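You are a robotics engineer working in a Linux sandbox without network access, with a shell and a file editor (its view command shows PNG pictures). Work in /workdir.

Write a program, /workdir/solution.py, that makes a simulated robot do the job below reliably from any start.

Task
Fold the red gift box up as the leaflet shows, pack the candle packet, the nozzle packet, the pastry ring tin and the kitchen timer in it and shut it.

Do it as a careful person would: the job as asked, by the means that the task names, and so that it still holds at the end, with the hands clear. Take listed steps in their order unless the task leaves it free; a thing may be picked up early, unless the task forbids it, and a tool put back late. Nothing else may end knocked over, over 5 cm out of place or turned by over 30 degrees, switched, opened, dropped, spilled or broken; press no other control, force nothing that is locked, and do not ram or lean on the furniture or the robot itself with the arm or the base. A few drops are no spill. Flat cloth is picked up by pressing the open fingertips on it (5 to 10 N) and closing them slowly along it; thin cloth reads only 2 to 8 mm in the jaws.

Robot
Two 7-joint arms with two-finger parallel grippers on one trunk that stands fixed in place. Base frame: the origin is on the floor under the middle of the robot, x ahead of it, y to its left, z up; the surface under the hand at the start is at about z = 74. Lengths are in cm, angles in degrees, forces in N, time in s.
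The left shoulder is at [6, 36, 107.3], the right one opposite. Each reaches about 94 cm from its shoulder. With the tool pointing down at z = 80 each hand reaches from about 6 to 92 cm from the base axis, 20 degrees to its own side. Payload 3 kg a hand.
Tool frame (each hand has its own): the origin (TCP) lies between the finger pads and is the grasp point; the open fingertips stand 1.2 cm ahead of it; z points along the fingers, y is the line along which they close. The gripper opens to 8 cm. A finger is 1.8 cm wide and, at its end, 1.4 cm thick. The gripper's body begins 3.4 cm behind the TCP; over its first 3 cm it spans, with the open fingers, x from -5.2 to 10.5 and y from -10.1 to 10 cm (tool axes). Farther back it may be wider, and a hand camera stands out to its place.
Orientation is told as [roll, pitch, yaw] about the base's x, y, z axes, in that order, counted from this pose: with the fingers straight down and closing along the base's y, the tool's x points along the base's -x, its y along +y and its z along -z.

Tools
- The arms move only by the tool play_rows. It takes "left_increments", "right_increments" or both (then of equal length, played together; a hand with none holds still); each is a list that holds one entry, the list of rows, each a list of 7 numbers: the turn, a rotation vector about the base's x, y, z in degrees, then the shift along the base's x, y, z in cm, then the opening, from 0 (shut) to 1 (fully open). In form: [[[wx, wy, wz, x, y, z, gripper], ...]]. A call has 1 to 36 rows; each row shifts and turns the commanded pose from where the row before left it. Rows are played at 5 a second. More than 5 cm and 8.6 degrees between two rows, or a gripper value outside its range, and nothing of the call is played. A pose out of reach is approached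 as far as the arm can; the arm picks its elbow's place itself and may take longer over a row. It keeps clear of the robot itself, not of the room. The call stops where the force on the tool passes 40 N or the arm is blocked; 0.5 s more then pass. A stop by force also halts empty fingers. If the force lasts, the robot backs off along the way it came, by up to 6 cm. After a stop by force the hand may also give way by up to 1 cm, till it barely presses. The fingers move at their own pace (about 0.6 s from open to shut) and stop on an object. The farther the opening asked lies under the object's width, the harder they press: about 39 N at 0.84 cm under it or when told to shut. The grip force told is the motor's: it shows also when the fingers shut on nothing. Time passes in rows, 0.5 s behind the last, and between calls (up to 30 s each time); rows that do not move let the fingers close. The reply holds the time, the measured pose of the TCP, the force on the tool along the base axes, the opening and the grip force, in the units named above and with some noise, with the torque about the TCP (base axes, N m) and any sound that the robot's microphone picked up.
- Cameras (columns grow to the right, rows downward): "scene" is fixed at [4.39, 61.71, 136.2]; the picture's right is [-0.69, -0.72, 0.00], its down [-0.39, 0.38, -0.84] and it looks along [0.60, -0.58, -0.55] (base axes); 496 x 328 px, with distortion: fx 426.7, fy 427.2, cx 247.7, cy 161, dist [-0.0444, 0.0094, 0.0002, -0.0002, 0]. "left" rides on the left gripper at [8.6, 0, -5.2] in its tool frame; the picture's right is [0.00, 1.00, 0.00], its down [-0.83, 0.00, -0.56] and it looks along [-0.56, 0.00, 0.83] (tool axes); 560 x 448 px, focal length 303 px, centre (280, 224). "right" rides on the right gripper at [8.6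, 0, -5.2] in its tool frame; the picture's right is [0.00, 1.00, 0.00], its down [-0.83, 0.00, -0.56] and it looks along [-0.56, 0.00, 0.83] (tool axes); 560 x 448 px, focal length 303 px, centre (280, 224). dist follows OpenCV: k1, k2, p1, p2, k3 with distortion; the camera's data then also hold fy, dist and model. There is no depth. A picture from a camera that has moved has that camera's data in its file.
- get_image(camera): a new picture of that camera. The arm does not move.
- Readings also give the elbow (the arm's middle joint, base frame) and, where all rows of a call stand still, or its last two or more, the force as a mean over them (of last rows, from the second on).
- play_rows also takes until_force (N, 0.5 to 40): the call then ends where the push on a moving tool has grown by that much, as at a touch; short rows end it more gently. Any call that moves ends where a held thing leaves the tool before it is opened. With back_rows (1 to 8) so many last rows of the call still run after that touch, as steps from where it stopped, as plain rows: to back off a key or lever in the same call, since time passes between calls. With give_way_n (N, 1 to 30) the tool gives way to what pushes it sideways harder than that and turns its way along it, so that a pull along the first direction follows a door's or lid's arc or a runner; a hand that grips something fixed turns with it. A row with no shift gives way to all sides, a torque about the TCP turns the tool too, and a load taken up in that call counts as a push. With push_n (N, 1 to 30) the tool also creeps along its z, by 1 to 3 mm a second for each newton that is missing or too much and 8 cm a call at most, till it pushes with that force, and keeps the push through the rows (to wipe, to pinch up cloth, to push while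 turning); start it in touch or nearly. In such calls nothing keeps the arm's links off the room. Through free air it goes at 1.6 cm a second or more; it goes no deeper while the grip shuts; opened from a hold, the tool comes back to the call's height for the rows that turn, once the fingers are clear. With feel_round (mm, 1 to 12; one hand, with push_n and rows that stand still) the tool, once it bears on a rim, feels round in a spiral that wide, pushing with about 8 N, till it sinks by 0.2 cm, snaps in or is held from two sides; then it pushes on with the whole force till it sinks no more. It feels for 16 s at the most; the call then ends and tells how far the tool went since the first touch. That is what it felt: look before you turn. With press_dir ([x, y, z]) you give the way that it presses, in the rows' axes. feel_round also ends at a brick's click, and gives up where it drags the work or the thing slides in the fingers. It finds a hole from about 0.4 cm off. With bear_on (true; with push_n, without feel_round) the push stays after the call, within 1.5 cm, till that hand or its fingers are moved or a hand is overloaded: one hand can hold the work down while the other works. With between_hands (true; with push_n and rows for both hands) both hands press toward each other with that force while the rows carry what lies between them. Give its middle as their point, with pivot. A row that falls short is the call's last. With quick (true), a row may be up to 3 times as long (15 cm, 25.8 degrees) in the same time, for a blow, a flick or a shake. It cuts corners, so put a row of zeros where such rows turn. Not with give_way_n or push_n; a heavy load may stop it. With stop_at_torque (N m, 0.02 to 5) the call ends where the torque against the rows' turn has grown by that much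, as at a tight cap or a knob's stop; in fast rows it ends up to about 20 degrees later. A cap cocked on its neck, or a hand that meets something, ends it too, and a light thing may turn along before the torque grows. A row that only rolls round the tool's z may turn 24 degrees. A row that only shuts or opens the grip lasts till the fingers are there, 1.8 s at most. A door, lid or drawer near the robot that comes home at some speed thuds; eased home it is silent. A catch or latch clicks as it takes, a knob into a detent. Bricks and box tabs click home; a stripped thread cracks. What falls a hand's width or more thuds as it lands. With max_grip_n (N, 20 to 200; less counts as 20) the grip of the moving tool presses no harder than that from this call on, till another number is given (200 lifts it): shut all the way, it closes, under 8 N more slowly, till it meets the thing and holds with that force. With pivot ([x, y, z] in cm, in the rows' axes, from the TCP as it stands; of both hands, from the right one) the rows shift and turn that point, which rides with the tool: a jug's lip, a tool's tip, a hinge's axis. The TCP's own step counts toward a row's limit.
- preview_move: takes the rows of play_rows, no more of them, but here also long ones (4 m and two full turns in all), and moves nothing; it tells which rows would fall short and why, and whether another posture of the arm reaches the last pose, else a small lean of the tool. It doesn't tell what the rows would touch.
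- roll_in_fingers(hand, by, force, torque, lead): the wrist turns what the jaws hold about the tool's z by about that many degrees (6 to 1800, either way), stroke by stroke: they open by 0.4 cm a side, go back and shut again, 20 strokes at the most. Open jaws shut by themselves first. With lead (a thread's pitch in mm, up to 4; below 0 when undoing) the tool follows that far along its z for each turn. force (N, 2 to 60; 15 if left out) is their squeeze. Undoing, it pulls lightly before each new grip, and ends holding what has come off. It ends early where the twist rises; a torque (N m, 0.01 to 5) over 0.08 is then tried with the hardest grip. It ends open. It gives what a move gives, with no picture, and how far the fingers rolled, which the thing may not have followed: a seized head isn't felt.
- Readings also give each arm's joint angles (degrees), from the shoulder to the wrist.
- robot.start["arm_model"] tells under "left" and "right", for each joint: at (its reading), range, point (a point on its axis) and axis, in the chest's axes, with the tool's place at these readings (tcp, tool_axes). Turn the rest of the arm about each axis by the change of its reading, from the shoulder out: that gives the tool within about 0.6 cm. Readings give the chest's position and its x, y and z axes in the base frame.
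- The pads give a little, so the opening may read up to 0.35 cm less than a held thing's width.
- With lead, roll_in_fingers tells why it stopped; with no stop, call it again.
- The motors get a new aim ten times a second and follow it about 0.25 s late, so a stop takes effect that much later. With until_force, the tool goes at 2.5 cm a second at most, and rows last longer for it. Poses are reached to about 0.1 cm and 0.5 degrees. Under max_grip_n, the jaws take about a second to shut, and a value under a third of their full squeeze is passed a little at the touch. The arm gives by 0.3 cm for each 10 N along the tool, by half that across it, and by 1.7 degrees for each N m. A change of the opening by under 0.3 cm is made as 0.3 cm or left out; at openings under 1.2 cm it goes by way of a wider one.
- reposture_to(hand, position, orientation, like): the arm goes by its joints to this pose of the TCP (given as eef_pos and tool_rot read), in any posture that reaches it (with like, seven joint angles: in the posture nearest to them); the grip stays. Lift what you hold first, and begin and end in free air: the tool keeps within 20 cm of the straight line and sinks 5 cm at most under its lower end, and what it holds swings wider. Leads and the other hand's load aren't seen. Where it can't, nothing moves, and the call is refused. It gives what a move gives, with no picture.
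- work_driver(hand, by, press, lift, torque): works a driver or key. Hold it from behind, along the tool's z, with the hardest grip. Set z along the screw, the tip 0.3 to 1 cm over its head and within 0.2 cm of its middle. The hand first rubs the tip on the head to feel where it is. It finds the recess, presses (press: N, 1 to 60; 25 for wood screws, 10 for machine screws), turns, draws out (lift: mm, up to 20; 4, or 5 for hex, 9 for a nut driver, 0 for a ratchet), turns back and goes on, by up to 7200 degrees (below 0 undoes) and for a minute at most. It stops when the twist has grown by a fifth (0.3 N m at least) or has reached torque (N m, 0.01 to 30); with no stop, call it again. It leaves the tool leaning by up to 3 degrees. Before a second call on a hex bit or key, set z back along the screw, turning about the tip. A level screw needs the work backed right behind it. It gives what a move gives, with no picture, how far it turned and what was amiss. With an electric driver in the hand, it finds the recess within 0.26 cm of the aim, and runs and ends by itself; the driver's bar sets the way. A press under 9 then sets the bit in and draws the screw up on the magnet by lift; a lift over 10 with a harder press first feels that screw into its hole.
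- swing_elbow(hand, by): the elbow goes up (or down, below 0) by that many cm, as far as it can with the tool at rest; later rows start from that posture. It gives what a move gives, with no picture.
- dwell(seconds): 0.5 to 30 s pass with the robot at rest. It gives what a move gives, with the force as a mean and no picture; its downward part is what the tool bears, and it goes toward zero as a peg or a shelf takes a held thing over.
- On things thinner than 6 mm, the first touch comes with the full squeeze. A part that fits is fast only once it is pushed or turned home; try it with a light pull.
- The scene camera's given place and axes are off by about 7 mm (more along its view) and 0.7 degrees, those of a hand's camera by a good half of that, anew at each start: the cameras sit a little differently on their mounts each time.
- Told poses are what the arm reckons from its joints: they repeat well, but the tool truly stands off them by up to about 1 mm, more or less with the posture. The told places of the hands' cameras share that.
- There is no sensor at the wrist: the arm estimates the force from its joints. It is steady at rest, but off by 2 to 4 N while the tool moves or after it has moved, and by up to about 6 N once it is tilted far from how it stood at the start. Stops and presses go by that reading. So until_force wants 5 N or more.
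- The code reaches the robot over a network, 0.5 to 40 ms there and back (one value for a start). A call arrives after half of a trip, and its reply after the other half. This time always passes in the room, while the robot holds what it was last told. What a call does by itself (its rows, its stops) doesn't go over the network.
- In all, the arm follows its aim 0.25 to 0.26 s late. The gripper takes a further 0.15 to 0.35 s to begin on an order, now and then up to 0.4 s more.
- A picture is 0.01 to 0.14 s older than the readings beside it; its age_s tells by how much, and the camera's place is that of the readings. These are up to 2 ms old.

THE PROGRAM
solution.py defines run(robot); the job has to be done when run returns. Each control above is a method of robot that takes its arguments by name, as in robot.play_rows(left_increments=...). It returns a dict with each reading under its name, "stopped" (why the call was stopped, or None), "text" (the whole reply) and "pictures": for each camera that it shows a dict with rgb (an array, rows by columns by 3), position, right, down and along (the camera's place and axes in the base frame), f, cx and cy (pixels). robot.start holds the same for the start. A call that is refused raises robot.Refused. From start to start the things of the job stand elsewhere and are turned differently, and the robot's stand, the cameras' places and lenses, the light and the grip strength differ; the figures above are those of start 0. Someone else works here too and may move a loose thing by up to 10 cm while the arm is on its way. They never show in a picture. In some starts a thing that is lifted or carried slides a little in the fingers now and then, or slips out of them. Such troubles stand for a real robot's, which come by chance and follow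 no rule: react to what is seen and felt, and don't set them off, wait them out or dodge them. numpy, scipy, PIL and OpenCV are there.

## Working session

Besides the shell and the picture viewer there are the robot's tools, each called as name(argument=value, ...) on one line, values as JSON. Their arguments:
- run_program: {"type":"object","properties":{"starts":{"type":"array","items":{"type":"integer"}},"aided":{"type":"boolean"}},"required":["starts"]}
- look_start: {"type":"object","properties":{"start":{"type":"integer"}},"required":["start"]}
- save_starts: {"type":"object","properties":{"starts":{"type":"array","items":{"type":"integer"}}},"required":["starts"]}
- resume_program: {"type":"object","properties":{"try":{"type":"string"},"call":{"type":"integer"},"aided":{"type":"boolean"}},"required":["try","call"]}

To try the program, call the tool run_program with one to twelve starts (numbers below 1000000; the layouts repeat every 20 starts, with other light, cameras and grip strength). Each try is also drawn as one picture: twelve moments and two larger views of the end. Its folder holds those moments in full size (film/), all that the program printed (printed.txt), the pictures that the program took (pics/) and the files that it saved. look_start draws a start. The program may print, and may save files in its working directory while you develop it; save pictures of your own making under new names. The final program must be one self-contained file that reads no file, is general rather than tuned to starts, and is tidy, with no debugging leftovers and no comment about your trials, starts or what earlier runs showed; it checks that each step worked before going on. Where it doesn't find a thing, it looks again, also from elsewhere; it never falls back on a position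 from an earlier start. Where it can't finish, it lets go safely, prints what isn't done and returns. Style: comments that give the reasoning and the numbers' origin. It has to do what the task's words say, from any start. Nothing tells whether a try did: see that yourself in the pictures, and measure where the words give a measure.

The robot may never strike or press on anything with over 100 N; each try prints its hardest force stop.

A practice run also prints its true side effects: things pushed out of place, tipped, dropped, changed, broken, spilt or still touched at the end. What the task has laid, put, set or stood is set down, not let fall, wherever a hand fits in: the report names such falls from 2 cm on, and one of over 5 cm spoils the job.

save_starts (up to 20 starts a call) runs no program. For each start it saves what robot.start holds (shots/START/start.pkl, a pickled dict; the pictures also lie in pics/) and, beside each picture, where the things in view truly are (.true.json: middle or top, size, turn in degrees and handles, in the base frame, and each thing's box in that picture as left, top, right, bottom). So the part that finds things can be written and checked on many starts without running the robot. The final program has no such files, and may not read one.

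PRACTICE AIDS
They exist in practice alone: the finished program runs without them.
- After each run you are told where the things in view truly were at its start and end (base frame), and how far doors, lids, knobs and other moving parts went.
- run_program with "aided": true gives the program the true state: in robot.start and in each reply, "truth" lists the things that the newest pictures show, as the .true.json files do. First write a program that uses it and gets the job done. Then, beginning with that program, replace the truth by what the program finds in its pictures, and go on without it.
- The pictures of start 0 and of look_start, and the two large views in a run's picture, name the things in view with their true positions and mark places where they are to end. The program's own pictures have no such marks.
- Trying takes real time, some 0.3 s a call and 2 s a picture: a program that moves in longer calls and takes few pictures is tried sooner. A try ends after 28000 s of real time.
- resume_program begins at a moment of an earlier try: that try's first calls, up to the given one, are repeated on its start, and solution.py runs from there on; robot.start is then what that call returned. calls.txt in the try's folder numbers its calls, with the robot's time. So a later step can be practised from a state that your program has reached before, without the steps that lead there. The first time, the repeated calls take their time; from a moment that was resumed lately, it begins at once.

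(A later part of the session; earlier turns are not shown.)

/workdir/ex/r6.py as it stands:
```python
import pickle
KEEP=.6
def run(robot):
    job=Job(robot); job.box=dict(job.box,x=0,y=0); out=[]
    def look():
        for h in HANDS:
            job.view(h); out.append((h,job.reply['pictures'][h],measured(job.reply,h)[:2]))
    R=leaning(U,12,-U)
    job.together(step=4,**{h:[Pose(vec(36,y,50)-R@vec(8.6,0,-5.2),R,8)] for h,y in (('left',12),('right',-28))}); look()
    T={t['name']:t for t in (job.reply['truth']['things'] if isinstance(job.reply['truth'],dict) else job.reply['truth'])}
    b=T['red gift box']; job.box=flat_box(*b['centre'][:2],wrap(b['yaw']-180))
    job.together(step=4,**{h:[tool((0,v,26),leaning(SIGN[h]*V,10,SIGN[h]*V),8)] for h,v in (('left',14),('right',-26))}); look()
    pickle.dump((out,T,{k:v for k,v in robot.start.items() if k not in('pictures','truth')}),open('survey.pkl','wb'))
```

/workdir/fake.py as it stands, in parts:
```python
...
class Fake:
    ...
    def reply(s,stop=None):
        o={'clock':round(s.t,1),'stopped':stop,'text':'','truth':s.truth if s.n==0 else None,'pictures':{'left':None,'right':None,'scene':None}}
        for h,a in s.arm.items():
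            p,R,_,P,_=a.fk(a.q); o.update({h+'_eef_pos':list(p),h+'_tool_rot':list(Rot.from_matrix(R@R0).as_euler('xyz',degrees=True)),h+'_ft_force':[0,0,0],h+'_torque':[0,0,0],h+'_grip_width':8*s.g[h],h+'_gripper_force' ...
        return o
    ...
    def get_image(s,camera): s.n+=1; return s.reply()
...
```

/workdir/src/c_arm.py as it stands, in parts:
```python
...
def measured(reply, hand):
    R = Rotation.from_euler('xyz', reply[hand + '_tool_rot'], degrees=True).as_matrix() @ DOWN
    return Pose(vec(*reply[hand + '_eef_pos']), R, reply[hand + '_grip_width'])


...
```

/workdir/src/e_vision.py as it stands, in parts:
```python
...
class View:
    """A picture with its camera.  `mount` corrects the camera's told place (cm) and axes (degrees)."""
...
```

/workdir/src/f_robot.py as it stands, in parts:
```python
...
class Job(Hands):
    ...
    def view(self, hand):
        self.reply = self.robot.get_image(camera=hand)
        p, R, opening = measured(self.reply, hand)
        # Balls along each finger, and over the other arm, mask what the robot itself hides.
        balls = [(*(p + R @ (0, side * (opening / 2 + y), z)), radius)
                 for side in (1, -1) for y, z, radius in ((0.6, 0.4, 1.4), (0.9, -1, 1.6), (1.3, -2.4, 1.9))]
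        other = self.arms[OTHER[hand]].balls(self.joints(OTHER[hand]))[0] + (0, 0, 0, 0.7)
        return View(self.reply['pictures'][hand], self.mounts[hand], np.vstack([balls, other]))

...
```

run_program(starts=[10,11,12,13,14,16,17,18], aided=true)

```text
start 10: the program crashed; ended at 2 s after 2 calls; force stops 0; side effects: none; picture: runs/056_start10/film.png
truly, at the start (base frame, cm): red gift box middle [58.5, -26.3, 74.1], turned -170.0 degrees; candle packet middle [52.3, 11.2, 75.4], turned 10.0 degrees; red gift box inside top [58.5, -26.5, 74.3], turned -170.0 degrees; nozzle packet middle [67.2, 6.5, 75.4], turned 15.0 degrees; pastry ring tin middle [54.0, 3.6, 75.4], turned -78.0 degrees; kitchen timer middle [65.5, 14.1, 75.4], turned -78.0 degrees; red gift box back wall middle [60.3, -36.8, 74.1], turned to -0.0 degrees (shut 90.0, open 0.0); red gift box left side middle [68.5, -24.6, 74.1], turned to -0.0 degrees (shut 90.0, open 0.0); red gift box left back ear middle [70.3, -35.0, 74.1], turned to 0.0 degrees (shut 90.0, open 0.0); red gift box right side middle [48.5, -28.0, 74.1], turned to -0.0 degrees (shut 90.0, open 0.0); red gift box right back ear middle [50.4, -38.4, 74.1], turned to 0.0 degrees (shut 90.0, open 0.0); red gift box front wall middle [56.7, -15.8, 74.1], turned to -0.0 degrees (shut 90.0, open 0.0); red gift box lid middle [62.1, -46.7, 74.1], turned to 0.0 degrees (shut 90.0, open 0.0); red gift box left front ear middle [66.6, -14.0, 74.1], turned to -0.0 degrees (shut 90.0, open 0.0); red gift box left lid wing middle [71.1, -45.5, 74.1], turned to 0.0 degrees (shut 90.0, open 0.0); red gift box wall top middle [56.2, -13.1, 74.1], turned to -0.0 degrees (shut 90.0, open 0.0)
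truly, at the end (base frame, cm): red gift box middle [58.5, -26.3, 74.1], turned -170.0 degrees; candle packet middle [52.3, 11.2, 75.4], turned 10.0 degrees; red gift box inside top [58.5, -26.5, 74.3], turned -170.0 degrees; nozzle packet middle [67.2, 6.5, 75.4], turned 15.0 degrees; pastry ring tin middle [54.0, 3.6, 75.4], turned -78.0 degrees; kitchen timer middle [65.5, 14.1, 75.4], turned -78.0 degrees; red gift box right side middle [48.5, -28.0, 74.1], turned to -0.0 degrees (shut 90.0, open 0.0); red gift box right front ear middle [46.7, -17.5, 74.1], turned to -0.0 degrees (shut 90.0, open 0.0); red gift box right back ear middle [50.4, -38.4, 74.1], turned to 0.0 degrees (shut 90.0, open 0.0)
truly, parts that move: red gift box back wall turns from 90 (shut) to 0 (open) degrees: -0 at the start, -0 to -0 on the way, -0 at the end; red gift box left side turns from 90 (shut) to 0 (open) degrees: -0 at the start, -0 to -0 on the way, -0 at the end; red gift box left back ear turns from 90 (shut) to 0 (open) degrees: 0 at the start, 0 to 0 on the way, 0 at the end; red gift box right side turns from 90 (shut) to 0 (open) degrees: -0 at the start, -0 to -0 on the way, -0 at the end; red gift box right back ear turns from 90 (shut) to 0 (open) degrees: 0 at the start, 0 to 0 on the way, 0 at the end; red gift box front wall turns from 90 (shut) to 0 (open) degrees: -0 at the start, -0 to -0 on the way, -0 at the end; red gift box lid turns from 90 (shut) to 0 (open) degrees: 0 at the start, 0 to 0 on the way, 0 at the end; red gift box left front ear turns from 90 (shut) to 0 (open) degrees: -0 at the start, -0 to -0 on the way, -0 at the end
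Traceback (most recent call last):
  File "solution.py", line 648, in run
    job.together(step=4,**{h:[Pose(vec(36,y,50)-R@vec(8.6,0,-5.2),R,8)] for h,y in (('left',12),('right',-28))}); look()
                                                                                                                  ~~~~^^
  File "solution.py", line 646, in look
    job.view(h); out.append((h,job.reply['pictures'][h],measured(job.reply,h)[:2]))
    ~~~~~~~~^^^
  File "solution.py", line 619, in view
    p, R, opening = measured(self.reply, hand)
                    ~~~~~~~~^^^^^^^^^^^^^^^^^^
  File "solution.py", line 236, in measured
    R = Rotation.from_euler('xyz', reply[hand + '_tool_rot'], degrees=True).as_matrix() @ DOWN
                                   ~~~~~^^^^^^^^^^^^^^^^^^^^
KeyError: 'left_tool_rot'

start 11: the program crashed; ended at 2 s after 2 calls; force stops 0; side effects: none; picture: runs/056_start11/film.png
truly, at the start (base frame, cm): red gift box middle [55.1, -35.5, 74.1], turned -169.0 degrees; candle packet middle [45.0, -3.0, 75.4], turned 68.0 degrees; red gift box inside top [55.2, -35.7, 74.3], turned -169.0 degrees; nozzle packet middle [56.9, 7.0, 75.4], turned 73.0 degrees; pastry ring tin middle [52.3, -5.7, 75.4], turned -20.0 degrees; kitchen timer middle [49.6, 9.7, 75.4], turned -20.0 degrees; white goods tray middle [50.9, 2.2, 74.6], turned -20.0 degrees; red gift box right side middle [45.2, -37.3, 74.1], turned to -0.0 degrees (shut 90.0, open 0.0); red gift box back wall middle [57.1, -45.9, 74.1], turned to -0.0 degrees (shut 90.0, open 0.0); red gift box front wall middle [53.2, -25.0, 74.1], turned to -0.0 degrees (shut 90.0, open 0.0); red gift box right back ear middle [47.1, -47.7, 74.1], turned to 0.0 degrees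 (shut 90.0, open 0.0); red gift box left side middle [65.1, -33.6, 74.1], turned to -0.0 degrees (shut 90.0, open 0.0); red gift box right front ear middle [43.2, -26.8, 74.1], turned to -0.0 degrees (shut 90.0, open 0.0); red gift box wall top middle [52.7, -22.3, 74.1], turned to -0.0 degrees (shut 90.0, open 0.0); red gift box left back ear middle [67.0, -44.0, 74.1], turned to 0.0 degrees (shut 90.0, open 0.0); red gift box inner wall middle [52.2, -19.6, 74.1], turned to 0.0 degrees (shut 90.0, open 0.0)
truly, at the end (base frame, cm): red gift box middle [55.1, -35.5, 74.1], turned -169.0 degrees; candle packet middle [45.0, -3.0, 75.4], turned 68.0 degrees; red gift box inside top [55.2, -35.7, 74.3], turned -169.0 degrees; nozzle packet middle [56.9, 7.0, 75.4], turned 73.0 degrees; pastry ring tin middle [52.3, -5.7, 75.4], turned -20.0 degrees; kitchen timer middle [49.6, 9.7, 75.4], turned -20.0 degrees; red gift box right front ear middle [43.2, -26.8, 74.1], turned to -0.0 degrees (shut 90.0, open 0.0); red gift box right side middle [45.2, -37.3, 74.1], turned to -0.0 degrees (shut 90.0, open 0.0); red gift box front wall middle [53.2, -25.0, 74.1], turned to -0.0 degrees (shut 90.0, open 0.0); red gift box wall top middle [52.7, -22.3, 74.1], turned to -0.0 degrees (shut 90.0, open 0.0); white goods tray middle [50.9, 2.2, 74.6], turned -20.0 degrees; red gift box inner wall middle [52.2, -19.6, 74.1], turned to 0.0 degrees (shut 90.0, open 0.0)
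truly, parts that move: red gift box right side turns from 90 (shut) to 0 (open) degrees: -0 at the start, -0 to -0 on the way, -0 at the end; red gift box back wall turns from 90 (shut) to 0 (open) degrees: -0 at the start, -0 to -0 on the way, -0 at the end; red gift box front wall turns from 90 (shut) to 0 (open) degrees: -0 at the start, -0 to -0 on the way, -0 at the end; red gift box right back ear turns from 90 (shut) to 0 (open) degrees: 0 at the start, 0 to 0 on the way, 0 at the end; red gift box left side turns from 90 (shut) to 0 (open) degrees: -0 at the start, -0 to -0 on the way, -0 at the end; red gift box right front ear turns from 90 (shut) to 0 (open) degrees: -0 at the start, -0 to -0 on the way, -0 at the end; red gift box wall top turns from 90 (shut) to 0 (open) degrees: -0 at the start, -0 to -0 on the way, -0 at the end; red gift box left back ear turns from 90 (shut) to 0 (open) degrees: 0 at the start, 0 to 0 on the way, 0 at the end
Traceback (most recent call last):
  File "solution.py", line 648, in run
    job.together(step=4,**{h:[Pose(vec(36,y,50)-R@vec(8.6,0,-5.2),R,8)] for h,y in (('left',12),('right',-28))}); look()
                                                                                                                  ~~~~^^
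  File "solution.py", line 646, in look
    job.view(h); out.append((h,job.reply['pictures'][h],measured(job.reply,h)[:2]))
    ~~~~~~~~^^^
  File "solution.py", line 619, in view
    p, R, opening = measured(self.reply, hand)
                    ~~~~~~~~^^^^^^^^^^^^^^^^^^
  File "solution.py", line 236, in measured
    R = Rotation.from_euler('xyz', reply[hand + '_tool_rot'], degrees=True).as_matrix() @ DOWN
                                   ~~~~~^^^^^^^^^^^^^^^^^^^^
KeyError: 'left_tool_rot'

start 12: the program crashed; ended at 2 s after 2 calls; force stops 0; side effects: none; picture: runs/056_start12/film.png
truly, at the start (base frame, cm): red gift box middle [58.6, -24.3, 74.1], turned 144.0 degrees; candle packet middle [63.6, 2.7, 75.4], turned 159.0 degrees; red gift box inside top [58.5, -24.4, 74.3], turned 144.0 degrees; nozzle packet middle [53.3, 14.5, 75.4], turned 164.0 degrees; pastry ring tin middle [66.1, 10.1, 75.4], turned 71.0 degrees; kitchen timer middle [50.8, 7.1, 75.4], turned 71.0 degrees; white goods tray middle [58.2, 8.6, 74.6], turned 71.0 degrees; red gift box left back ear middle [60.5, -38.8, 74.1], turned to 0.0 degrees (shut 90.0, open 0.0); red gift box back wall middle [52.4, -32.9, 74.1], turned to -0.0 degrees (shut 90.0, open 0.0); red gift box left lid wing middle [53.5, -46.6, 74.1], turned to 0.0 degrees (shut 90.0, open 0.0); red gift box lid middle [46.4, -41.0, 74.1], turned to -0.0 degrees (shut 90.0, open 0.0); red gift box left side middle [66.8, -30.3, 74.1], turned to -0.0 degrees (shut 90.0, open 0.0); red gift box right back ear middle [44.2, -26.8, 74.1], turned to 0.0 degrees (shut 90.0, open 0.0); red gift box right lid wing middle [38.9, -35.9, 74.1], turned to 0.0 degrees (shut 90.0, open 0.0); red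 gift box right front ear middle [56.9, -9.7, 74.1], turned to -0.0 degrees (shut 90.0, open 0.0); red gift box lid flap middle [40.7, -48.8, 74.1], turned to 0.0 degrees (shut 90.0, open 0.0)
truly, at the end (base frame, cm): red gift box middle [58.6, -24.3, 74.1], turned 144.0 degrees; candle packet middle [63.6, 2.7, 75.4], turned 159.0 degrees; red gift box inside top [58.5, -24.4, 74.3], turned 144.0 degrees; nozzle packet middle [53.3, 14.5, 75.4], turned 164.0 degrees; pastry ring tin middle [66.1, 10.1, 75.4], turned 71.0 degrees; kitchen timer middle [50.8, 7.1, 75.4], turned 71.0 degrees; red gift box right back ear middle [44.2, -26.8, 74.1], turned to 0.0 degrees (shut 90.0, open 0.0); red gift box right lid wing middle [38.9, -35.9, 74.1], turned to 0.0 degrees (shut 90.0, open 0.0); red gift box back wall middle [52.4, -32.9, 74.1], turned to -0.0 degrees (shut 90.0, open 0.0); red gift box right side middle [50.5, -18.3, 74.1], turned to -0.0 degrees (shut 90.0, open 0.0)
truly, parts that move: red gift box left back ear turns from 90 (shut) to 0 (open) degrees: 0 at the start, 0 to 0 on the way, 0 at the end; red gift box back wall turns from 90 (shut) to 0 (open) degrees: -0 at the start, -0 to -0 on the way, -0 at the end; red gift box left lid wing turns from 90 (shut) to 0 (open) degrees: 0 at the start, 0 to 0 on the way, 0 at the end; red gift box lid turns from 90 (shut) to 0 (open) degrees: -0 at the start, -0 to -0 on the way, -0 at the end; red gift box left side turns from 90 (shut) to 0 (open) degrees: -0 at the start, -0 to -0 on the way, -0 at the end; red gift box right back ear turns from 90 (shut) to 0 (open) degrees: 0 at the start, 0 to 0 on the way, 0 at the end; red gift box right lid wing turns from 90 (shut) to 0 (open) degrees: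 0 at the start, 0 to 0 on the way, 0 at the end; red gift box right front ear turns from 90 (shut) to 0 (open) degrees: -0 at the start, -0 to -0 on the way, -0 at the end
Traceback (most recent call last):
  File "solution.py", line 648, in run
    job.together(step=4,**{h:[Pose(vec(36,y,50)-R@vec(8.6,0,-5.2),R,8)] for h,y in (('left',12),('right',-28))}); look()
                                                                                                                  ~~~~^^
  File "solution.py", line 646, in look
    job.view(h); out.append((h,job.reply['pictures'][h],measured(job.reply,h)[:2]))
    ~~~~~~~~^^^
  File "solution.py", line 619, in view
    p, R, opening = measured(self.reply, hand)
                    ~~~~~~~~^^^^^^^^^^^^^^^^^^
  File "solution.py", line 236, in measured
    R = Rotation.from_euler('xyz', reply[hand + '_tool_rot'], degrees=True).as_matrix() @ DOWN
                                   ~~~~~^^^^^^^^^^^^^^^^^^^^
KeyError: 'left_tool_rot'

start 13: the program crashed; ended at 2 s after 2 calls; force stops 0; side effects: none; picture: runs/056_start13/film.png
truly, at the start (base frame, cm): red gift box middle [57.9, -27.3, 74.1], turned -149.0 degrees; candle packet middle [58.3, 8.1, 75.4], turned -21.0 degrees; red gift box inside top [58.0, -27.4, 74.3], turned -149.0 degrees; nozzle packet middle [68.5, -3.7, 75.4], turned -16.0 degrees; pastry ring tin middle [55.7, 0.8, 75.4], turned -109.0 degrees; kitchen timer middle [71.0, 3.7, 75.4], turned -109.0 degrees; red gift box right front ear middle [43.7, -23.3, 74.1], turned to -0.0 degrees (shut 90.0, open 0.0); red gift box front wall middle [52.4, -18.2, 74.1], turned to -0.0 degrees (shut 90.0, open 0.0); red gift box wall top middle [51.0, -15.8, 74.1], turned to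 -0.0 degrees (shut 90.0, open 0.0); red gift box inner wall middle [49.5, -13.5, 74.1], turned to 0.0 degrees (shut 90.0, open 0.0); red gift box right side middle [49.3, -32.5, 74.1], turned to -0.0 degrees (shut 90.0, open 0.0); red gift box left front ear middle [61.0, -12.9, 74.1], turned to -0.0 degrees (shut 90.0, open 0.0); red gift box left side middle [66.6, -22.0, 74.1], turned to -0.0 degrees (shut 90.0, open 0.0); red gift box right back ear middle [54.8, -41.6, 74.1], turned to 0.0 degrees (shut 90.0, open 0.0); white goods tray middle [63.6, 2.2, 74.6], turned -109.0 degrees; red gift box back wall middle [63.4, -36.4, 74.1], turned to -0.0 degrees (shut 90.0, open 0.0)
truly, at the end (base frame, cm): red gift box middle [57.9, -27.3, 74.1], turned -149.0 degrees; candle packet middle [58.3, 8.1, 75.4], turned -21.0 degrees; red gift box inside top [58.0, -27.4, 74.3], turned -149.0 degrees; nozzle packet middle [68.5, -3.7, 75.4], turned -16.0 degrees; pastry ring tin middle [55.7, 0.8, 75.4], turned -109.0 degrees; kitchen timer middle [71.0, 3.7, 75.4], turned -109.0 degrees; red gift box right front ear middle [43.7, -23.3, 74.1], turned to -0.0 degrees (shut 90.0, open 0.0); red gift box right side middle [49.3, -32.5, 74.1], turned to -0.0 degrees (shut 90.0, open 0.0); red gift box front wall middle [52.4, -18.2, 74.1], turned to -0.0 degrees (shut 90.0, open 0.0)
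truly, parts that move: red gift box right front ear turns from 90 (shut) to 0 (open) degrees: -0 at the start, -0 to -0 on the way, -0 at the end; red gift box front wall turns from 90 (shut) to 0 (open) degrees: -0 at the start, -0 to -0 on the way, -0 at the end; red gift box wall top turns from 90 (shut) to 0 (open) degrees: -0 at the start, -0 to -0 on the way, -0 at the end; red gift box inner wall turns from 90 (shut) to 0 (open) degrees: 0 at the start, 0 to 0 on the way, 0 at the end; red gift box right side turns from 90 (shut) to 0 (open) degrees: -0 at the start, -0 to -0 on the way, -0 at the end; red gift box left front ear turns from 90 (shut) to 0 (open) degrees: -0 at the start, -0 to -0 on the way, -0 at the end; red gift box left side turns from 90 (shut) to 0 (open) degrees: -0 at the start, -0 to -0 on the way, -0 at the end; red gift box right back ear turns from 90 (shut) to 0 (open) degrees: 0 at the start, 0 to 0 on the way, 0 at the end
Traceback (most recent call last):
  File "solution.py", line 648, in run
    job.together(step=4,**{h:[Pose(vec(36,y,50)-R@vec(8.6,0,-5.2),R,8)] for h,y in (('left',12),('right',-28))}); look()
                                                                                                                  ~~~~^^
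  File "solution.py", line 646, in look
    job.view(h); out.append((h,job.reply['pictures'][h],measured(job.reply,h)[:2]))
    ~~~~~~~~^^^
  File "solution.py", line 619, in view
    p, R, opening = measured(self.reply, hand)
                    ~~~~~~~~^^^^^^^^^^^^^^^^^^
  File "solution.py", line 236, in measured
    R = Rotation.from_euler('xyz', reply[hand + '_tool_rot'], degrees=True).as_matrix() @ DOWN
                                   ~~~~~^^^^^^^^^^^^^^^^^^^^
KeyError: 'left_tool_rot'

start 14: the program crashed; ended at 2 s after 2 calls; force stops 0; side effects: none; picture: runs/056_start14/film.png
truly, at the start (base frame, cm): red gift box middle [49.8, -23.8, 74.1], turned -158.0 degrees; candle packet middle [56.8, 3.4, 75.4], turned 169.0 degrees; red gift box inside top [49.8, -24.0, 74.3], turned -158.0 degrees; nozzle packet middle [44.7, 13.3, 75.4], turned 174.0 degrees; pastry ring tin middle [58.0, 11.1, 75.4], turned 81.0 degrees; kitchen timer middle [43.4, 5.6, 75.4], turned 81.0 degrees; red gift box left back ear middle [63.1, -29.8, 74.1], turned to 0.0 degrees (shut 90.0, open 0.0); red gift box back wall middle [53.8, -33.7, 74.1], turned to -0.0 degrees (shut 90.0, open 0.0); red gift box left lid wing middle [66.1, -39.9, 74.1], turned to 0.0 degrees (shut 90.0, open 0.0); red gift box lid middle [57.6, -43.0, 74.1], turned to 0.0 degrees (shut 90.0, open 0.0); red gift box left side middle [59.1, -20.0, 74.1], turned to -0.0 degrees (shut 90.0, open 0.0); red gift box leaflet middle [81.0, -18.8, 87.3], turned -79.0 degrees; white goods tray middle [50.5, 8.3, 74.6], turned 81.0 degrees; red gift box right back ear middle [44.4, -37.4, 74.1], turned to 0.0 degrees (shut 90.0, open 0.0); red gift box right lid wing middle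 [49.3, -46.7, 74.1], turned to 0.0 degrees (shut 90.0, open 0.0); red gift box right side middle [40.4, -27.6, 74.1], turned to -0.0 degrees (shut 90.0, open 0.0)
truly, at the end (base frame, cm): red gift box middle [49.8, -23.8, 74.1], turned -158.0 degrees; candle packet middle [56.8, 3.4, 75.4], turned 169.0 degrees; red gift box inside top [49.8, -24.0, 74.3], turned -158.0 degrees; nozzle packet middle [44.7, 13.3, 75.4], turned 174.0 degrees; pastry ring tin middle [58.0, 11.1, 75.4], turned 81.0 degrees; kitchen timer middle [43.4, 5.6, 75.4], turned 81.0 degrees; red gift box right side middle [40.4, -27.6, 74.1], turned to -0.0 degrees (shut 90.0, open 0.0); white goods tray middle [50.5, 8.3, 74.6], turned 81.0 degrees; red gift box right back ear middle [44.4, -37.4, 74.1], turned to 0.0 degrees (shut 90.0, open 0.0); red gift box back wall middle [53.8, -33.7, 74.1], turned to -0.0 degrees (shut 90.0, open 0.0); red gift box right front ear middle [36.4, -17.7, 74.1], turned to -0.0 degrees (shut 90.0, open 0.0)
truly, parts that move: red gift box left back ear turns from 90 (shut) to 0 (open) degrees: 0 at the start, 0 to 0 on the way, 0 at the end; red gift box back wall turns from 90 (shut) to 0 (open) degrees: -0 at the start, -0 to -0 on the way, -0 at the end; red gift box left lid wing turns from 90 (shut) to 0 (open) degrees: 0 at the start, 0 to 0 on the way, 0 at the end; red gift box lid turns from 90 (shut) to 0 (open) degrees: 0 at the start, 0 to 0 on the way, 0 at the end; red gift box left side turns from 90 (shut) to 0 (open) degrees: -0 at the start, -0 to -0 on the way, -0 at the end; red gift box right back ear turns from 90 (shut) to 0 (open) degrees: 0 at the start, 0 to 0 on the way, 0 at the end; red gift box right lid wing turns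 from 90 (shut) to 0 (open) degrees: 0 at the start, 0 to 0 on the way, 0 at the end; red gift box right side turns from 90 (shut) to 0 (open) degrees: -0 at the start, -0 to -0 on the way, -0 at the end
Traceback (most recent call last):
  File "solution.py", line 648, in run
    job.together(step=4,**{h:[Pose(vec(36,y,50)-R@vec(8.6,0,-5.2),R,8)] for h,y in (('left',12),('right',-28))}); look()
                                                                                                                  ~~~~^^
  File "solution.py", line 646, in look
    job.view(h); out.append((h,job.reply['pictures'][h],measured(job.reply,h)[:2]))
    ~~~~~~~~^^^
  File "solution.py", line 619, in view
    p, R, opening = measured(self.reply, hand)
                    ~~~~~~~~^^^^^^^^^^^^^^^^^^
  File "solution.py", line 236, in measured
    R = Rotation.from_euler('xyz', reply[hand + '_tool_rot'], degrees=True).as_matrix() @ DOWN
                                   ~~~~~^^^^^^^^^^^^^^^^^^^^
KeyError: 'left_tool_rot'

start 16: the program crashed; ended at 3 s after 2 calls; force stops 0; side effects: none; picture: runs/056_start16/film.png
truly, at the start (base frame, cm): red gift box middle [61.2, -16.7, 74.1], turned -179.0 degrees; candle packet middle [72.6, 13.1, 75.4], turned -178.0 degrees; red gift box inside top [61.2, -16.9, 74.3], turned -179.0 degrees; nozzle packet middle [58.6, 20.0, 75.4], turned -173.0 degrees; pastry ring tin middle [72.1, 20.9, 75.4], turned 94.0 degrees; kitchen timer middle [59.1, 12.2, 75.4], turned 94.0 degrees; red gift box back wall middle [61.3, -27.3, 74.1], turned to -0.0 degrees (shut 90.0, open 0.0); red gift box left back ear middle [71.4, -27.1, 74.1], turned to 0.0 degrees (shut 90.0, open 0.0); red gift box right back ear middle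 [51.3, -27.4, 74.1], turned to 0.0 degrees (shut 90.0, open 0.0); red gift box left side middle [71.3, -16.5, 74.1], turned to -0.0 degrees (shut 90.0, open 0.0); red gift box right side middle [51.1, -16.9, 74.1], turned to -0.0 degrees (shut 90.0, open 0.0); red gift box lid middle [61.5, -37.4, 74.1], turned to 0.0 degrees (shut 90.0, open 0.0); red gift box left lid wing middle [70.6, -37.6, 74.1], turned to 0.0 degrees (shut 90.0, open 0.0); red gift box right lid wing middle [52.4, -37.9, 74.1], turned to 0.0 degrees (shut 90.0, open 0.0); red gift box front wall middle [61.0, -6.1, 74.1], turned to -0.0 degrees (shut 90.0, open 0.0); red gift box leaflet middle [90.4, -26.7, 87.3], turned -86.0 degrees
truly, at the end (base frame, cm): red gift box middle [61.2, -16.7, 74.1], turned -179.0 degrees; candle packet middle [72.6, 13.1, 75.4], turned -178.0 degrees; red gift box inside top [61.2, -16.9, 74.3], turned -179.0 degrees; nozzle packet middle [58.6, 20.0, 75.4], turned -173.0 degrees; pastry ring tin middle [72.1, 20.9, 75.4], turned 94.0 degrees; kitchen timer middle [59.1, 12.2, 75.4], turned 94.0 degrees; red gift box right back ear middle [51.3, -27.4, 74.1], turned to 0.0 degrees (shut 90.0, open 0.0)
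truly, parts that move: red gift box back wall turns from 90 (shut) to 0 (open) degrees: -0 at the start, -0 to -0 on the way, -0 at the end; red gift box left back ear turns from 90 (shut) to 0 (open) degrees: 0 at the start, 0 to 0 on the way, 0 at the end; red gift box right back ear turns from 90 (shut) to 0 (open) degrees: 0 at the start, 0 to 0 on the way, 0 at the end; red gift box left side turns from 90 (shut) to 0 (open) degrees: -0 at the start, -0 to -0 on the way, -0 at the end; red gift box right side turns from 90 (shut) to 0 (open) degrees: -0 at the start, -0 to -0 on the way, -0 at the end; red gift box lid turns from 90 (shut) to 0 (open) degrees: 0 at the start, 0 to 0 on the way, 0 at the end; red gift box left lid wing turns from 90 (shut) to 0 (open) degrees: 0 at the start, 0 to 0 on the way, 0 at the end; red gift box right lid wing turns from 90 (shut) to 0 (open) degrees: 0 at the start, 0 to 0 on the way, 0 at the end
Traceback (most recent call last):
  File "solution.py", line 648, in run
    job.together(step=4,**{h:[Pose(vec(36,y,50)-R@vec(8.6,0,-5.2),R,8)] for h,y in (('left',12),('right',-28))}); look()
                                                                                                                  ~~~~^^
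  File "solution.py", line 646, in look
    job.view(h); out.append((h,job.reply['pictures'][h],measured(job.reply,h)[:2]))
    ~~~~~~~~^^^
  File "solution.py", line 619, in view
    p, R, opening = measured(self.reply, hand)
                    ~~~~~~~~^^^^^^^^^^^^^^^^^^
  File "solution.py", line 236, in measured
    R = Rotation.from_euler('xyz', reply[hand + '_tool_rot'], degrees=True).as_matrix() @ DOWN
                                   ~~~~~^^^^^^^^^^^^^^^^^^^^
KeyError: 'left_tool_rot'

start 17: the program crashed; ended at 2 s after 2 calls; force stops 0; side effects: none; picture: runs/056_start17/film.png
truly, at the start (base frame, cm): red gift box middle [52.0, -30.2, 74.1], turned 166.0 degrees; candle packet middle [50.9, 6.9, 75.4], turned -2.0 degrees; red gift box inside top [52.0, -30.4, 74.3], turned 166.0 degrees; nozzle packet middle [64.4, -0.9, 75.4], turned 3.0 degrees; pastry ring tin middle [50.9, -0.9, 75.4], turned -90.0 degrees; kitchen timer middle [64.4, 6.9, 75.4], turned -90.0 degrees; red gift box back wall middle [49.4, -40.5, 74.1], turned to -0.0 degrees (shut 90.0, open 0.0); red gift box left back ear middle [59.1, -43.0, 74.1], turned to 0.0 degrees (shut 90.0, open 0.0); red gift box left side middle [61.8, -32.7, 74.1], turned to -0.0 degrees (shut 90.0, open 0.0); white goods tray middle [57.9, 3.1, 74.6], turned -90.0 degrees; red gift box right back ear middle [39.6, -37.9, 74.1], turned to 0.0 degrees (shut 90.0, open 0.0); red gift box right side middle [42.2, -27.7, 74.1], turned to -0.0 degrees (shut 90.0, open 0.0); red gift box lid middle [46.8, -50.3, 74.1], turned to -0.0 degrees (shut 90.0, open 0.0); red gift box left lid wing middle [55.6, -52.9, 74.1], turned to 0.0 degrees (shut 90.0, open 0.0); red gift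 box front wall middle [54.7, -19.9, 74.1], turned to -0.0 degrees (shut 90.0, open 0.0); red gift box left front ear middle [64.5, -22.3, 74.1], turned to -0.0 degrees (shut 90.0, open 0.0)
truly, at the end (base frame, cm): red gift box middle [52.0, -30.2, 74.1], turned 166.0 degrees; candle packet middle [50.9, 6.9, 75.4], turned -2.0 degrees; red gift box inside top [52.0, -30.4, 74.3], turned 166.0 degrees; nozzle packet middle [64.4, -0.9, 75.4], turned 3.0 degrees; pastry ring tin middle [50.9, -0.9, 75.4], turned -90.0 degrees; kitchen timer middle [64.4, 6.9, 75.4], turned -90.0 degrees; red gift box right side middle [42.2, -27.7, 74.1], turned to -0.0 degrees (shut 90.0, open 0.0); red gift box right back ear middle [39.6, -37.9, 74.1], turned to 0.0 degrees (shut 90.0, open 0.0); red gift box right front ear middle [44.9, -17.3, 74.1], turned to -0.0 degrees (shut 90.0, open 0.0)
truly, parts that move: red gift box back wall turns from 90 (shut) to 0 (open) degrees: -0 at the start, -0 to -0 on the way, -0 at the end; red gift box left back ear turns from 90 (shut) to 0 (open) degrees: 0 at the start, 0 to 0 on the way, 0 at the end; red gift box left side turns from 90 (shut) to 0 (open) degrees: -0 at the start, -0 to -0 on the way, -0 at the end; red gift box right back ear turns from 90 (shut) to 0 (open) degrees: 0 at the start, 0 to 0 on the way, 0 at the end; red gift box right side turns from 90 (shut) to 0 (open) degrees: -0 at the start, -0 to -0 on the way, -0 at the end; red gift box lid turns from 90 (shut) to 0 (open) degrees: -0 at the start, -0 to -0 on the way, -0 at the end; red gift box left lid wing turns from 90 (shut) to 0 (open) degrees: 0 at the start, 0 to 0 on the way, 0 at the end; red gift box front wall turns from 90 (shut) to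 0 (open) degrees: -0 at the start, -0 to -0 on the way, -0 at the end
Traceback (most recent call last):
  File "solution.py", line 648, in run
    job.together(step=4,**{h:[Pose(vec(36,y,50)-R@vec(8.6,0,-5.2),R,8)] for h,y in (('left',12),('right',-28))}); look()
                                                                                                                  ~~~~^^
  File "solution.py", line 646, in look
    job.view(h); out.append((h,job.reply['pictures'][h],measured(job.reply,h)[:2]))
    ~~~~~~~~^^^
  File "solution.py", line 619, in view
    p, R, opening = measured(self.reply, hand)
                    ~~~~~~~~^^^^^^^^^^^^^^^^^^
  File "solution.py", line 236, in measured
    R = Rotation.from_euler('xyz', reply[hand + '_tool_rot'], degrees=True).as_matrix() @ DOWN
                                   ~~~~~^^^^^^^^^^^^^^^^^^^^
KeyError: 'left_tool_rot'

start 18: the program crashed; ended at 2 s after 2 calls; force stops 0; side effects: none; picture: runs/056_start18/film.png
truly, at the start (base frame, cm): red gift box middle [43.2, -17.0, 74.1], turned 180.0 degrees; candle packet middle [42.2, 15.9, 75.4], turned 1.0 degrees; red gift box inside top [43.2, -17.1, 74.3], turned 180.0 degrees; nozzle packet middle [56.1, 8.9, 75.4], turned 6.0 degrees; pastry ring tin middle [42.6, 8.1, 75.4], turned -87.0 degrees; kitchen timer middle [55.6, 16.7, 75.4], turned -87.0 degrees; red gift box left side middle [53.3, -17.0, 74.1], turned to -0.0 degrees (shut 90.0, open 0.0); red gift box left front ear middle [53.4, -6.3, 74.1], turned to -0.0 degrees (shut 90.0, open 0.0); red gift box front wall middle [43.3, -6.3, 74.1], turned to -0.0 degrees (shut 90.0, open 0.0); red gift box wall top middle [43.3, -3.5, 74.1], turned to -0.0 degrees (shut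 90.0, open 0.0); red gift box left back ear middle [53.2, -27.6, 74.1], turned to 0.0 degrees (shut 90.0, open 0.0); red gift box back wall middle [43.1, -27.6, 74.1], turned to -0.0 degrees (shut 90.0, open 0.0); red gift box inner wall middle [43.3, -0.8, 74.1], turned to 0.0 degrees (shut 90.0, open 0.0); red gift box right side middle [33.1, -16.9, 74.1], turned to -0.0 degrees (shut 90.0, open 0.0); red gift box right front ear middle [33.2, -6.1, 74.1], turned to -0.0 degrees (shut 90.0, open 0.0); red gift box leaflet middle [77.0, -9.8, 87.3], turned -95.0 degrees
truly, at the end (base frame, cm): red gift box middle [43.2, -17.0, 74.1], turned 180.0 degrees; candle packet middle [42.2, 15.9, 75.4], turned 1.0 degrees; red gift box inside top [43.2, -17.1, 74.3], turned 180.0 degrees; nozzle packet middle [56.1, 8.9, 75.4], turned 6.0 degrees; pastry ring tin middle [42.6, 8.1, 75.4], turned -87.0 degrees; kitchen timer middle [55.6, 16.7, 75.4], turned -87.0 degrees; red gift box back wall middle [43.1, -27.6, 74.1], turned to -0.0 degrees (shut 90.0, open 0.0); white goods tray middle [49.4, 12.5, 74.6], turned -87.0 degrees; red gift box lid middle [43.0, -37.7, 74.1], turned to 0.0 degrees (shut 90.0, open 0.0); red gift box left back ear middle [53.2, -27.6, 74.1], turned to 0.0 degrees (shut 90.0, open 0.0); red gift box right back ear middle [33.0, -27.5, 74.1], turned to 0.0 degrees (shut 90.0, open 0.0); red gift box inner wall middle [43.3, -0.8, 74.1], turned to 0.0 degrees (shut 90.0, open 0.0); red gift box left lid wing middle [52.1, -38.1, 74.1], turned to 0.0 degrees (shut 90.0, open 0.0)
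truly, parts that move: red gift box left side turns from 90 (shut) to 0 (open) degrees: -0 at the start, -0 to -0 on the way, -0 at the end; red gift box left front ear turns from 90 (shut) to 0 (open) degrees: -0 at the start, -0 to -0 on the way, -0 at the end; red gift box front wall turns from 90 (shut) to 0 (open) degrees: -0 at the start, -0 to -0 on the way, -0 at the end; red gift box wall top turns from 90 (shut) to 0 (open) degrees: -0 at the start, -0 to -0 on the way, -0 at the end; red gift box left back ear turns from 90 (shut) to 0 (open) degrees: 0 at the start, 0 to 0 on the way, 0 at the end; red gift box back wall turns from 90 (shut) to 0 (open) degrees: -0 at the start, -0 to -0 on the way, -0 at the end; red gift box inner wall turns from 90 (shut) to 0 (open) degrees: 0 at the start, 0 to 0 on the way, 0 at the end; red gift box right side turns from 90 (shut) to 0 (open) degrees: -0 at the start, -0 to -0 on the way, -0 at the end
Traceback (most recent call last):
  File "solution.py", line 648, in run
    job.together(step=4,**{h:[Pose(vec(36,y,50)-R@vec(8.6,0,-5.2),R,8)] for h,y in (('left',12),('right',-28))}); look()
                                                                                                                  ~~~~^^
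  File "solution.py", line 646, in look
    job.view(h); out.append((h,job.reply['pictures'][h],measured(job.reply,h)[:2]))
    ~~~~~~~~^^^
  File "solution.py", line 619, in view
    p, R, opening = measured(self.reply, hand)
                    ~~~~~~~~^^^^^^^^^^^^^^^^^^
  File "solution.py", line 236, in measured
    R = Rotation.from_euler('xyz', reply[hand + '_tool_rot'], degrees=True).as_matrix() @ DOWN
                                   ~~~~~^^^^^^^^^^^^^^^^^^^^
KeyError: 'left_tool_rot'
```

```bash
cd /workdir; python - <<'E'
s=open('src/f_robot.py').read()
s=s.replace("        self.reply = self.robot.get_image(camera=hand)\n","        picture = self.robot.get_image(camera=hand)['pictures'][hand]\n").replace("View(self.reply['pictures'][hand], self","View(picture, self")
open('src/f_robot.py','w').write(s)
s=open('ex/r6.py').read()
s=s.replace("job.view(h); out.append((h,job.reply['pictures'][h],measured(job.reply,h)[:2]))","o=robot.get_image(camera=h); tr[:]=[o['truth']]; out.append((h,o['pictures'][h],measured(job.reply,h)[:2]))").replace("out=[]","out=[]; tr=[]").replace("job.reply['truth']","tr[0]").replace("    pickle.dump","    job.view('left')\n    pickle.dump")
open('ex/r6.py','w').write(s)
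E
cat src/a_head.py src/b_box.py src/c_arm.py src/e_vision.py src/f_robot.py ex/r6.py > solution.py; rm -rf runs/056_*
```

```text
(no output)
```

run_program(starts=[11], aided=true)

```text
start 11: the program ran to its end; ended at 5 s after 7 calls; force stops 0; side effects: none; picture: runs/057_start11/film.png
truly, at the start (base frame, cm): red gift box middle [55.1, -35.5, 74.1], turned -169.0 degrees; candle packet middle [45.0, -3.0, 75.4], turned 68.0 degrees; red gift box inside top [55.2, -35.7, 74.3], turned -169.0 degrees; nozzle packet middle [56.9, 7.0, 75.4], turned 73.0 degrees; pastry ring tin middle [52.3, -5.7, 75.4], turned -20.0 degrees; kitchen timer middle [49.6, 9.7, 75.4], turned -20.0 degrees; white goods tray middle [50.9, 2.2, 74.6], turned -20.0 degrees; red gift box right side middle [45.2, -37.3, 74.1], turned to -0.0 degrees (shut 90.0, open 0.0); red gift box back wall middle [57.1, -45.9, 74.1], turned to -0.0 degrees (shut 90.0, open 0.0); red gift box front wall middle [53.2, -25.0, 74.1], turned to -0.0 degrees (shut 90.0, open 0.0); red gift box right back ear middle [47.1, -47.7, 74.1], turned to 0.0 degrees (shut 90.0, open 0.0); red gift box left side middle [65.1, -33.6, 74.1], turned to -0.0 degrees (shut 90.0, open 0.0); red gift box right front ear middle [43.2, -26.8, 74.1], turned to -0.0 degrees (shut 90.0, open 0.0); red gift box wall top middle [52.7, -22.3, 74.1], turned to -0.0 degrees (shut 90.0, open 0.0); red gift box left back ear middle [67.0, -44.0, 74.1], turned to 0.0 degrees (shut 90.0, open 0.0); red gift box inner wall middle [52.2, -19.6, 74.1], turned to 0.0 degrees (shut 90.0, open 0.0)
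truly, at the end (base frame, cm): red gift box middle [55.1, -35.5, 74.1], turned -169.0 degrees; candle packet middle [45.0, -3.0, 75.4], turned 68.0 degrees; red gift box inside top [55.2, -35.7, 74.3], turned -169.0 degrees; nozzle packet middle [56.9, 7.0, 75.4], turned 73.0 degrees; pastry ring tin middle [52.3, -5.7, 75.4], turned -20.0 degrees; kitchen timer middle [49.6, 9.7, 75.4], turned -20.0 degrees; red gift box wall top middle [52.7, -22.3, 74.1], turned to -0.0 degrees (shut 90.0, open 0.0); red gift box inner wall middle [52.2, -19.6, 74.1], turned to 0.0 degrees (shut 90.0, open 0.0); red gift box front wall middle [53.2, -25.0, 74.1], turned to -0.0 degrees (shut 90.0, open 0.0); red gift box lid flap middle [60.7, -65.3, 74.1], turned to 0.0 degrees (shut 90.0, open 0.0); red gift box lid middle [58.9, -55.9, 74.1], turned to 0.0 degrees (shut 90.0, open 0.0); red gift box left lid wing middle [67.9, -54.5, 74.1], turned to 0.0 degrees (shut 90.0, open 0.0); red gift box right front ear middle [43.2, -26.8, 74.1], turned to -0.0 degrees (shut 90.0, open 0.0); red gift box right lid wing middle [50.0, -57.8, 74.1], turned to 0.0 degrees (shut 90.0, open 0.0); red gift box left front ear middle [63.1, -23.1, 74.1], turned to -0.0 degrees (shut 90.0, open 0.0); red gift box back wall middle [57.1, -45.9, 74.1], turned to -0.0 degrees (shut 90.0, open 0.0)
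truly, parts that move: red gift box right side turns from 90 (shut) to 0 (open) degrees: -0 at the start, -0 to -0 on the way, -0 at the end; red gift box back wall turns from 90 (shut) to 0 (open) degrees: -0 at the start, -0 to -0 on the way, -0 at the end; red gift box front wall turns from 90 (shut) to 0 (open) degrees: -0 at the start, -0 to -0 on the way, -0 at the end; red gift box right back ear turns from 90 (shut) to 0 (open) degrees: 0 at the start, 0 to 0 on the way, 0 at the end; red gift box left side turns from 90 (shut) to 0 (open) degrees: -0 at the start, -0 to -0 on the way, -0 at the end; red gift box right front ear turns from 90 (shut) to 0 (open) degrees: -0 at the start, -0 to -0 on the way, -0 at the end; red gift box wall top turns from 90 (shut) to 0 (open) degrees: -0 at the start, -0 to -0 on the way, -0 at the end; red gift box left back ear turns from 90 (shut) to 0 (open) degrees: 0 at the start, 0 to 0 on the way, 0 at the end
```

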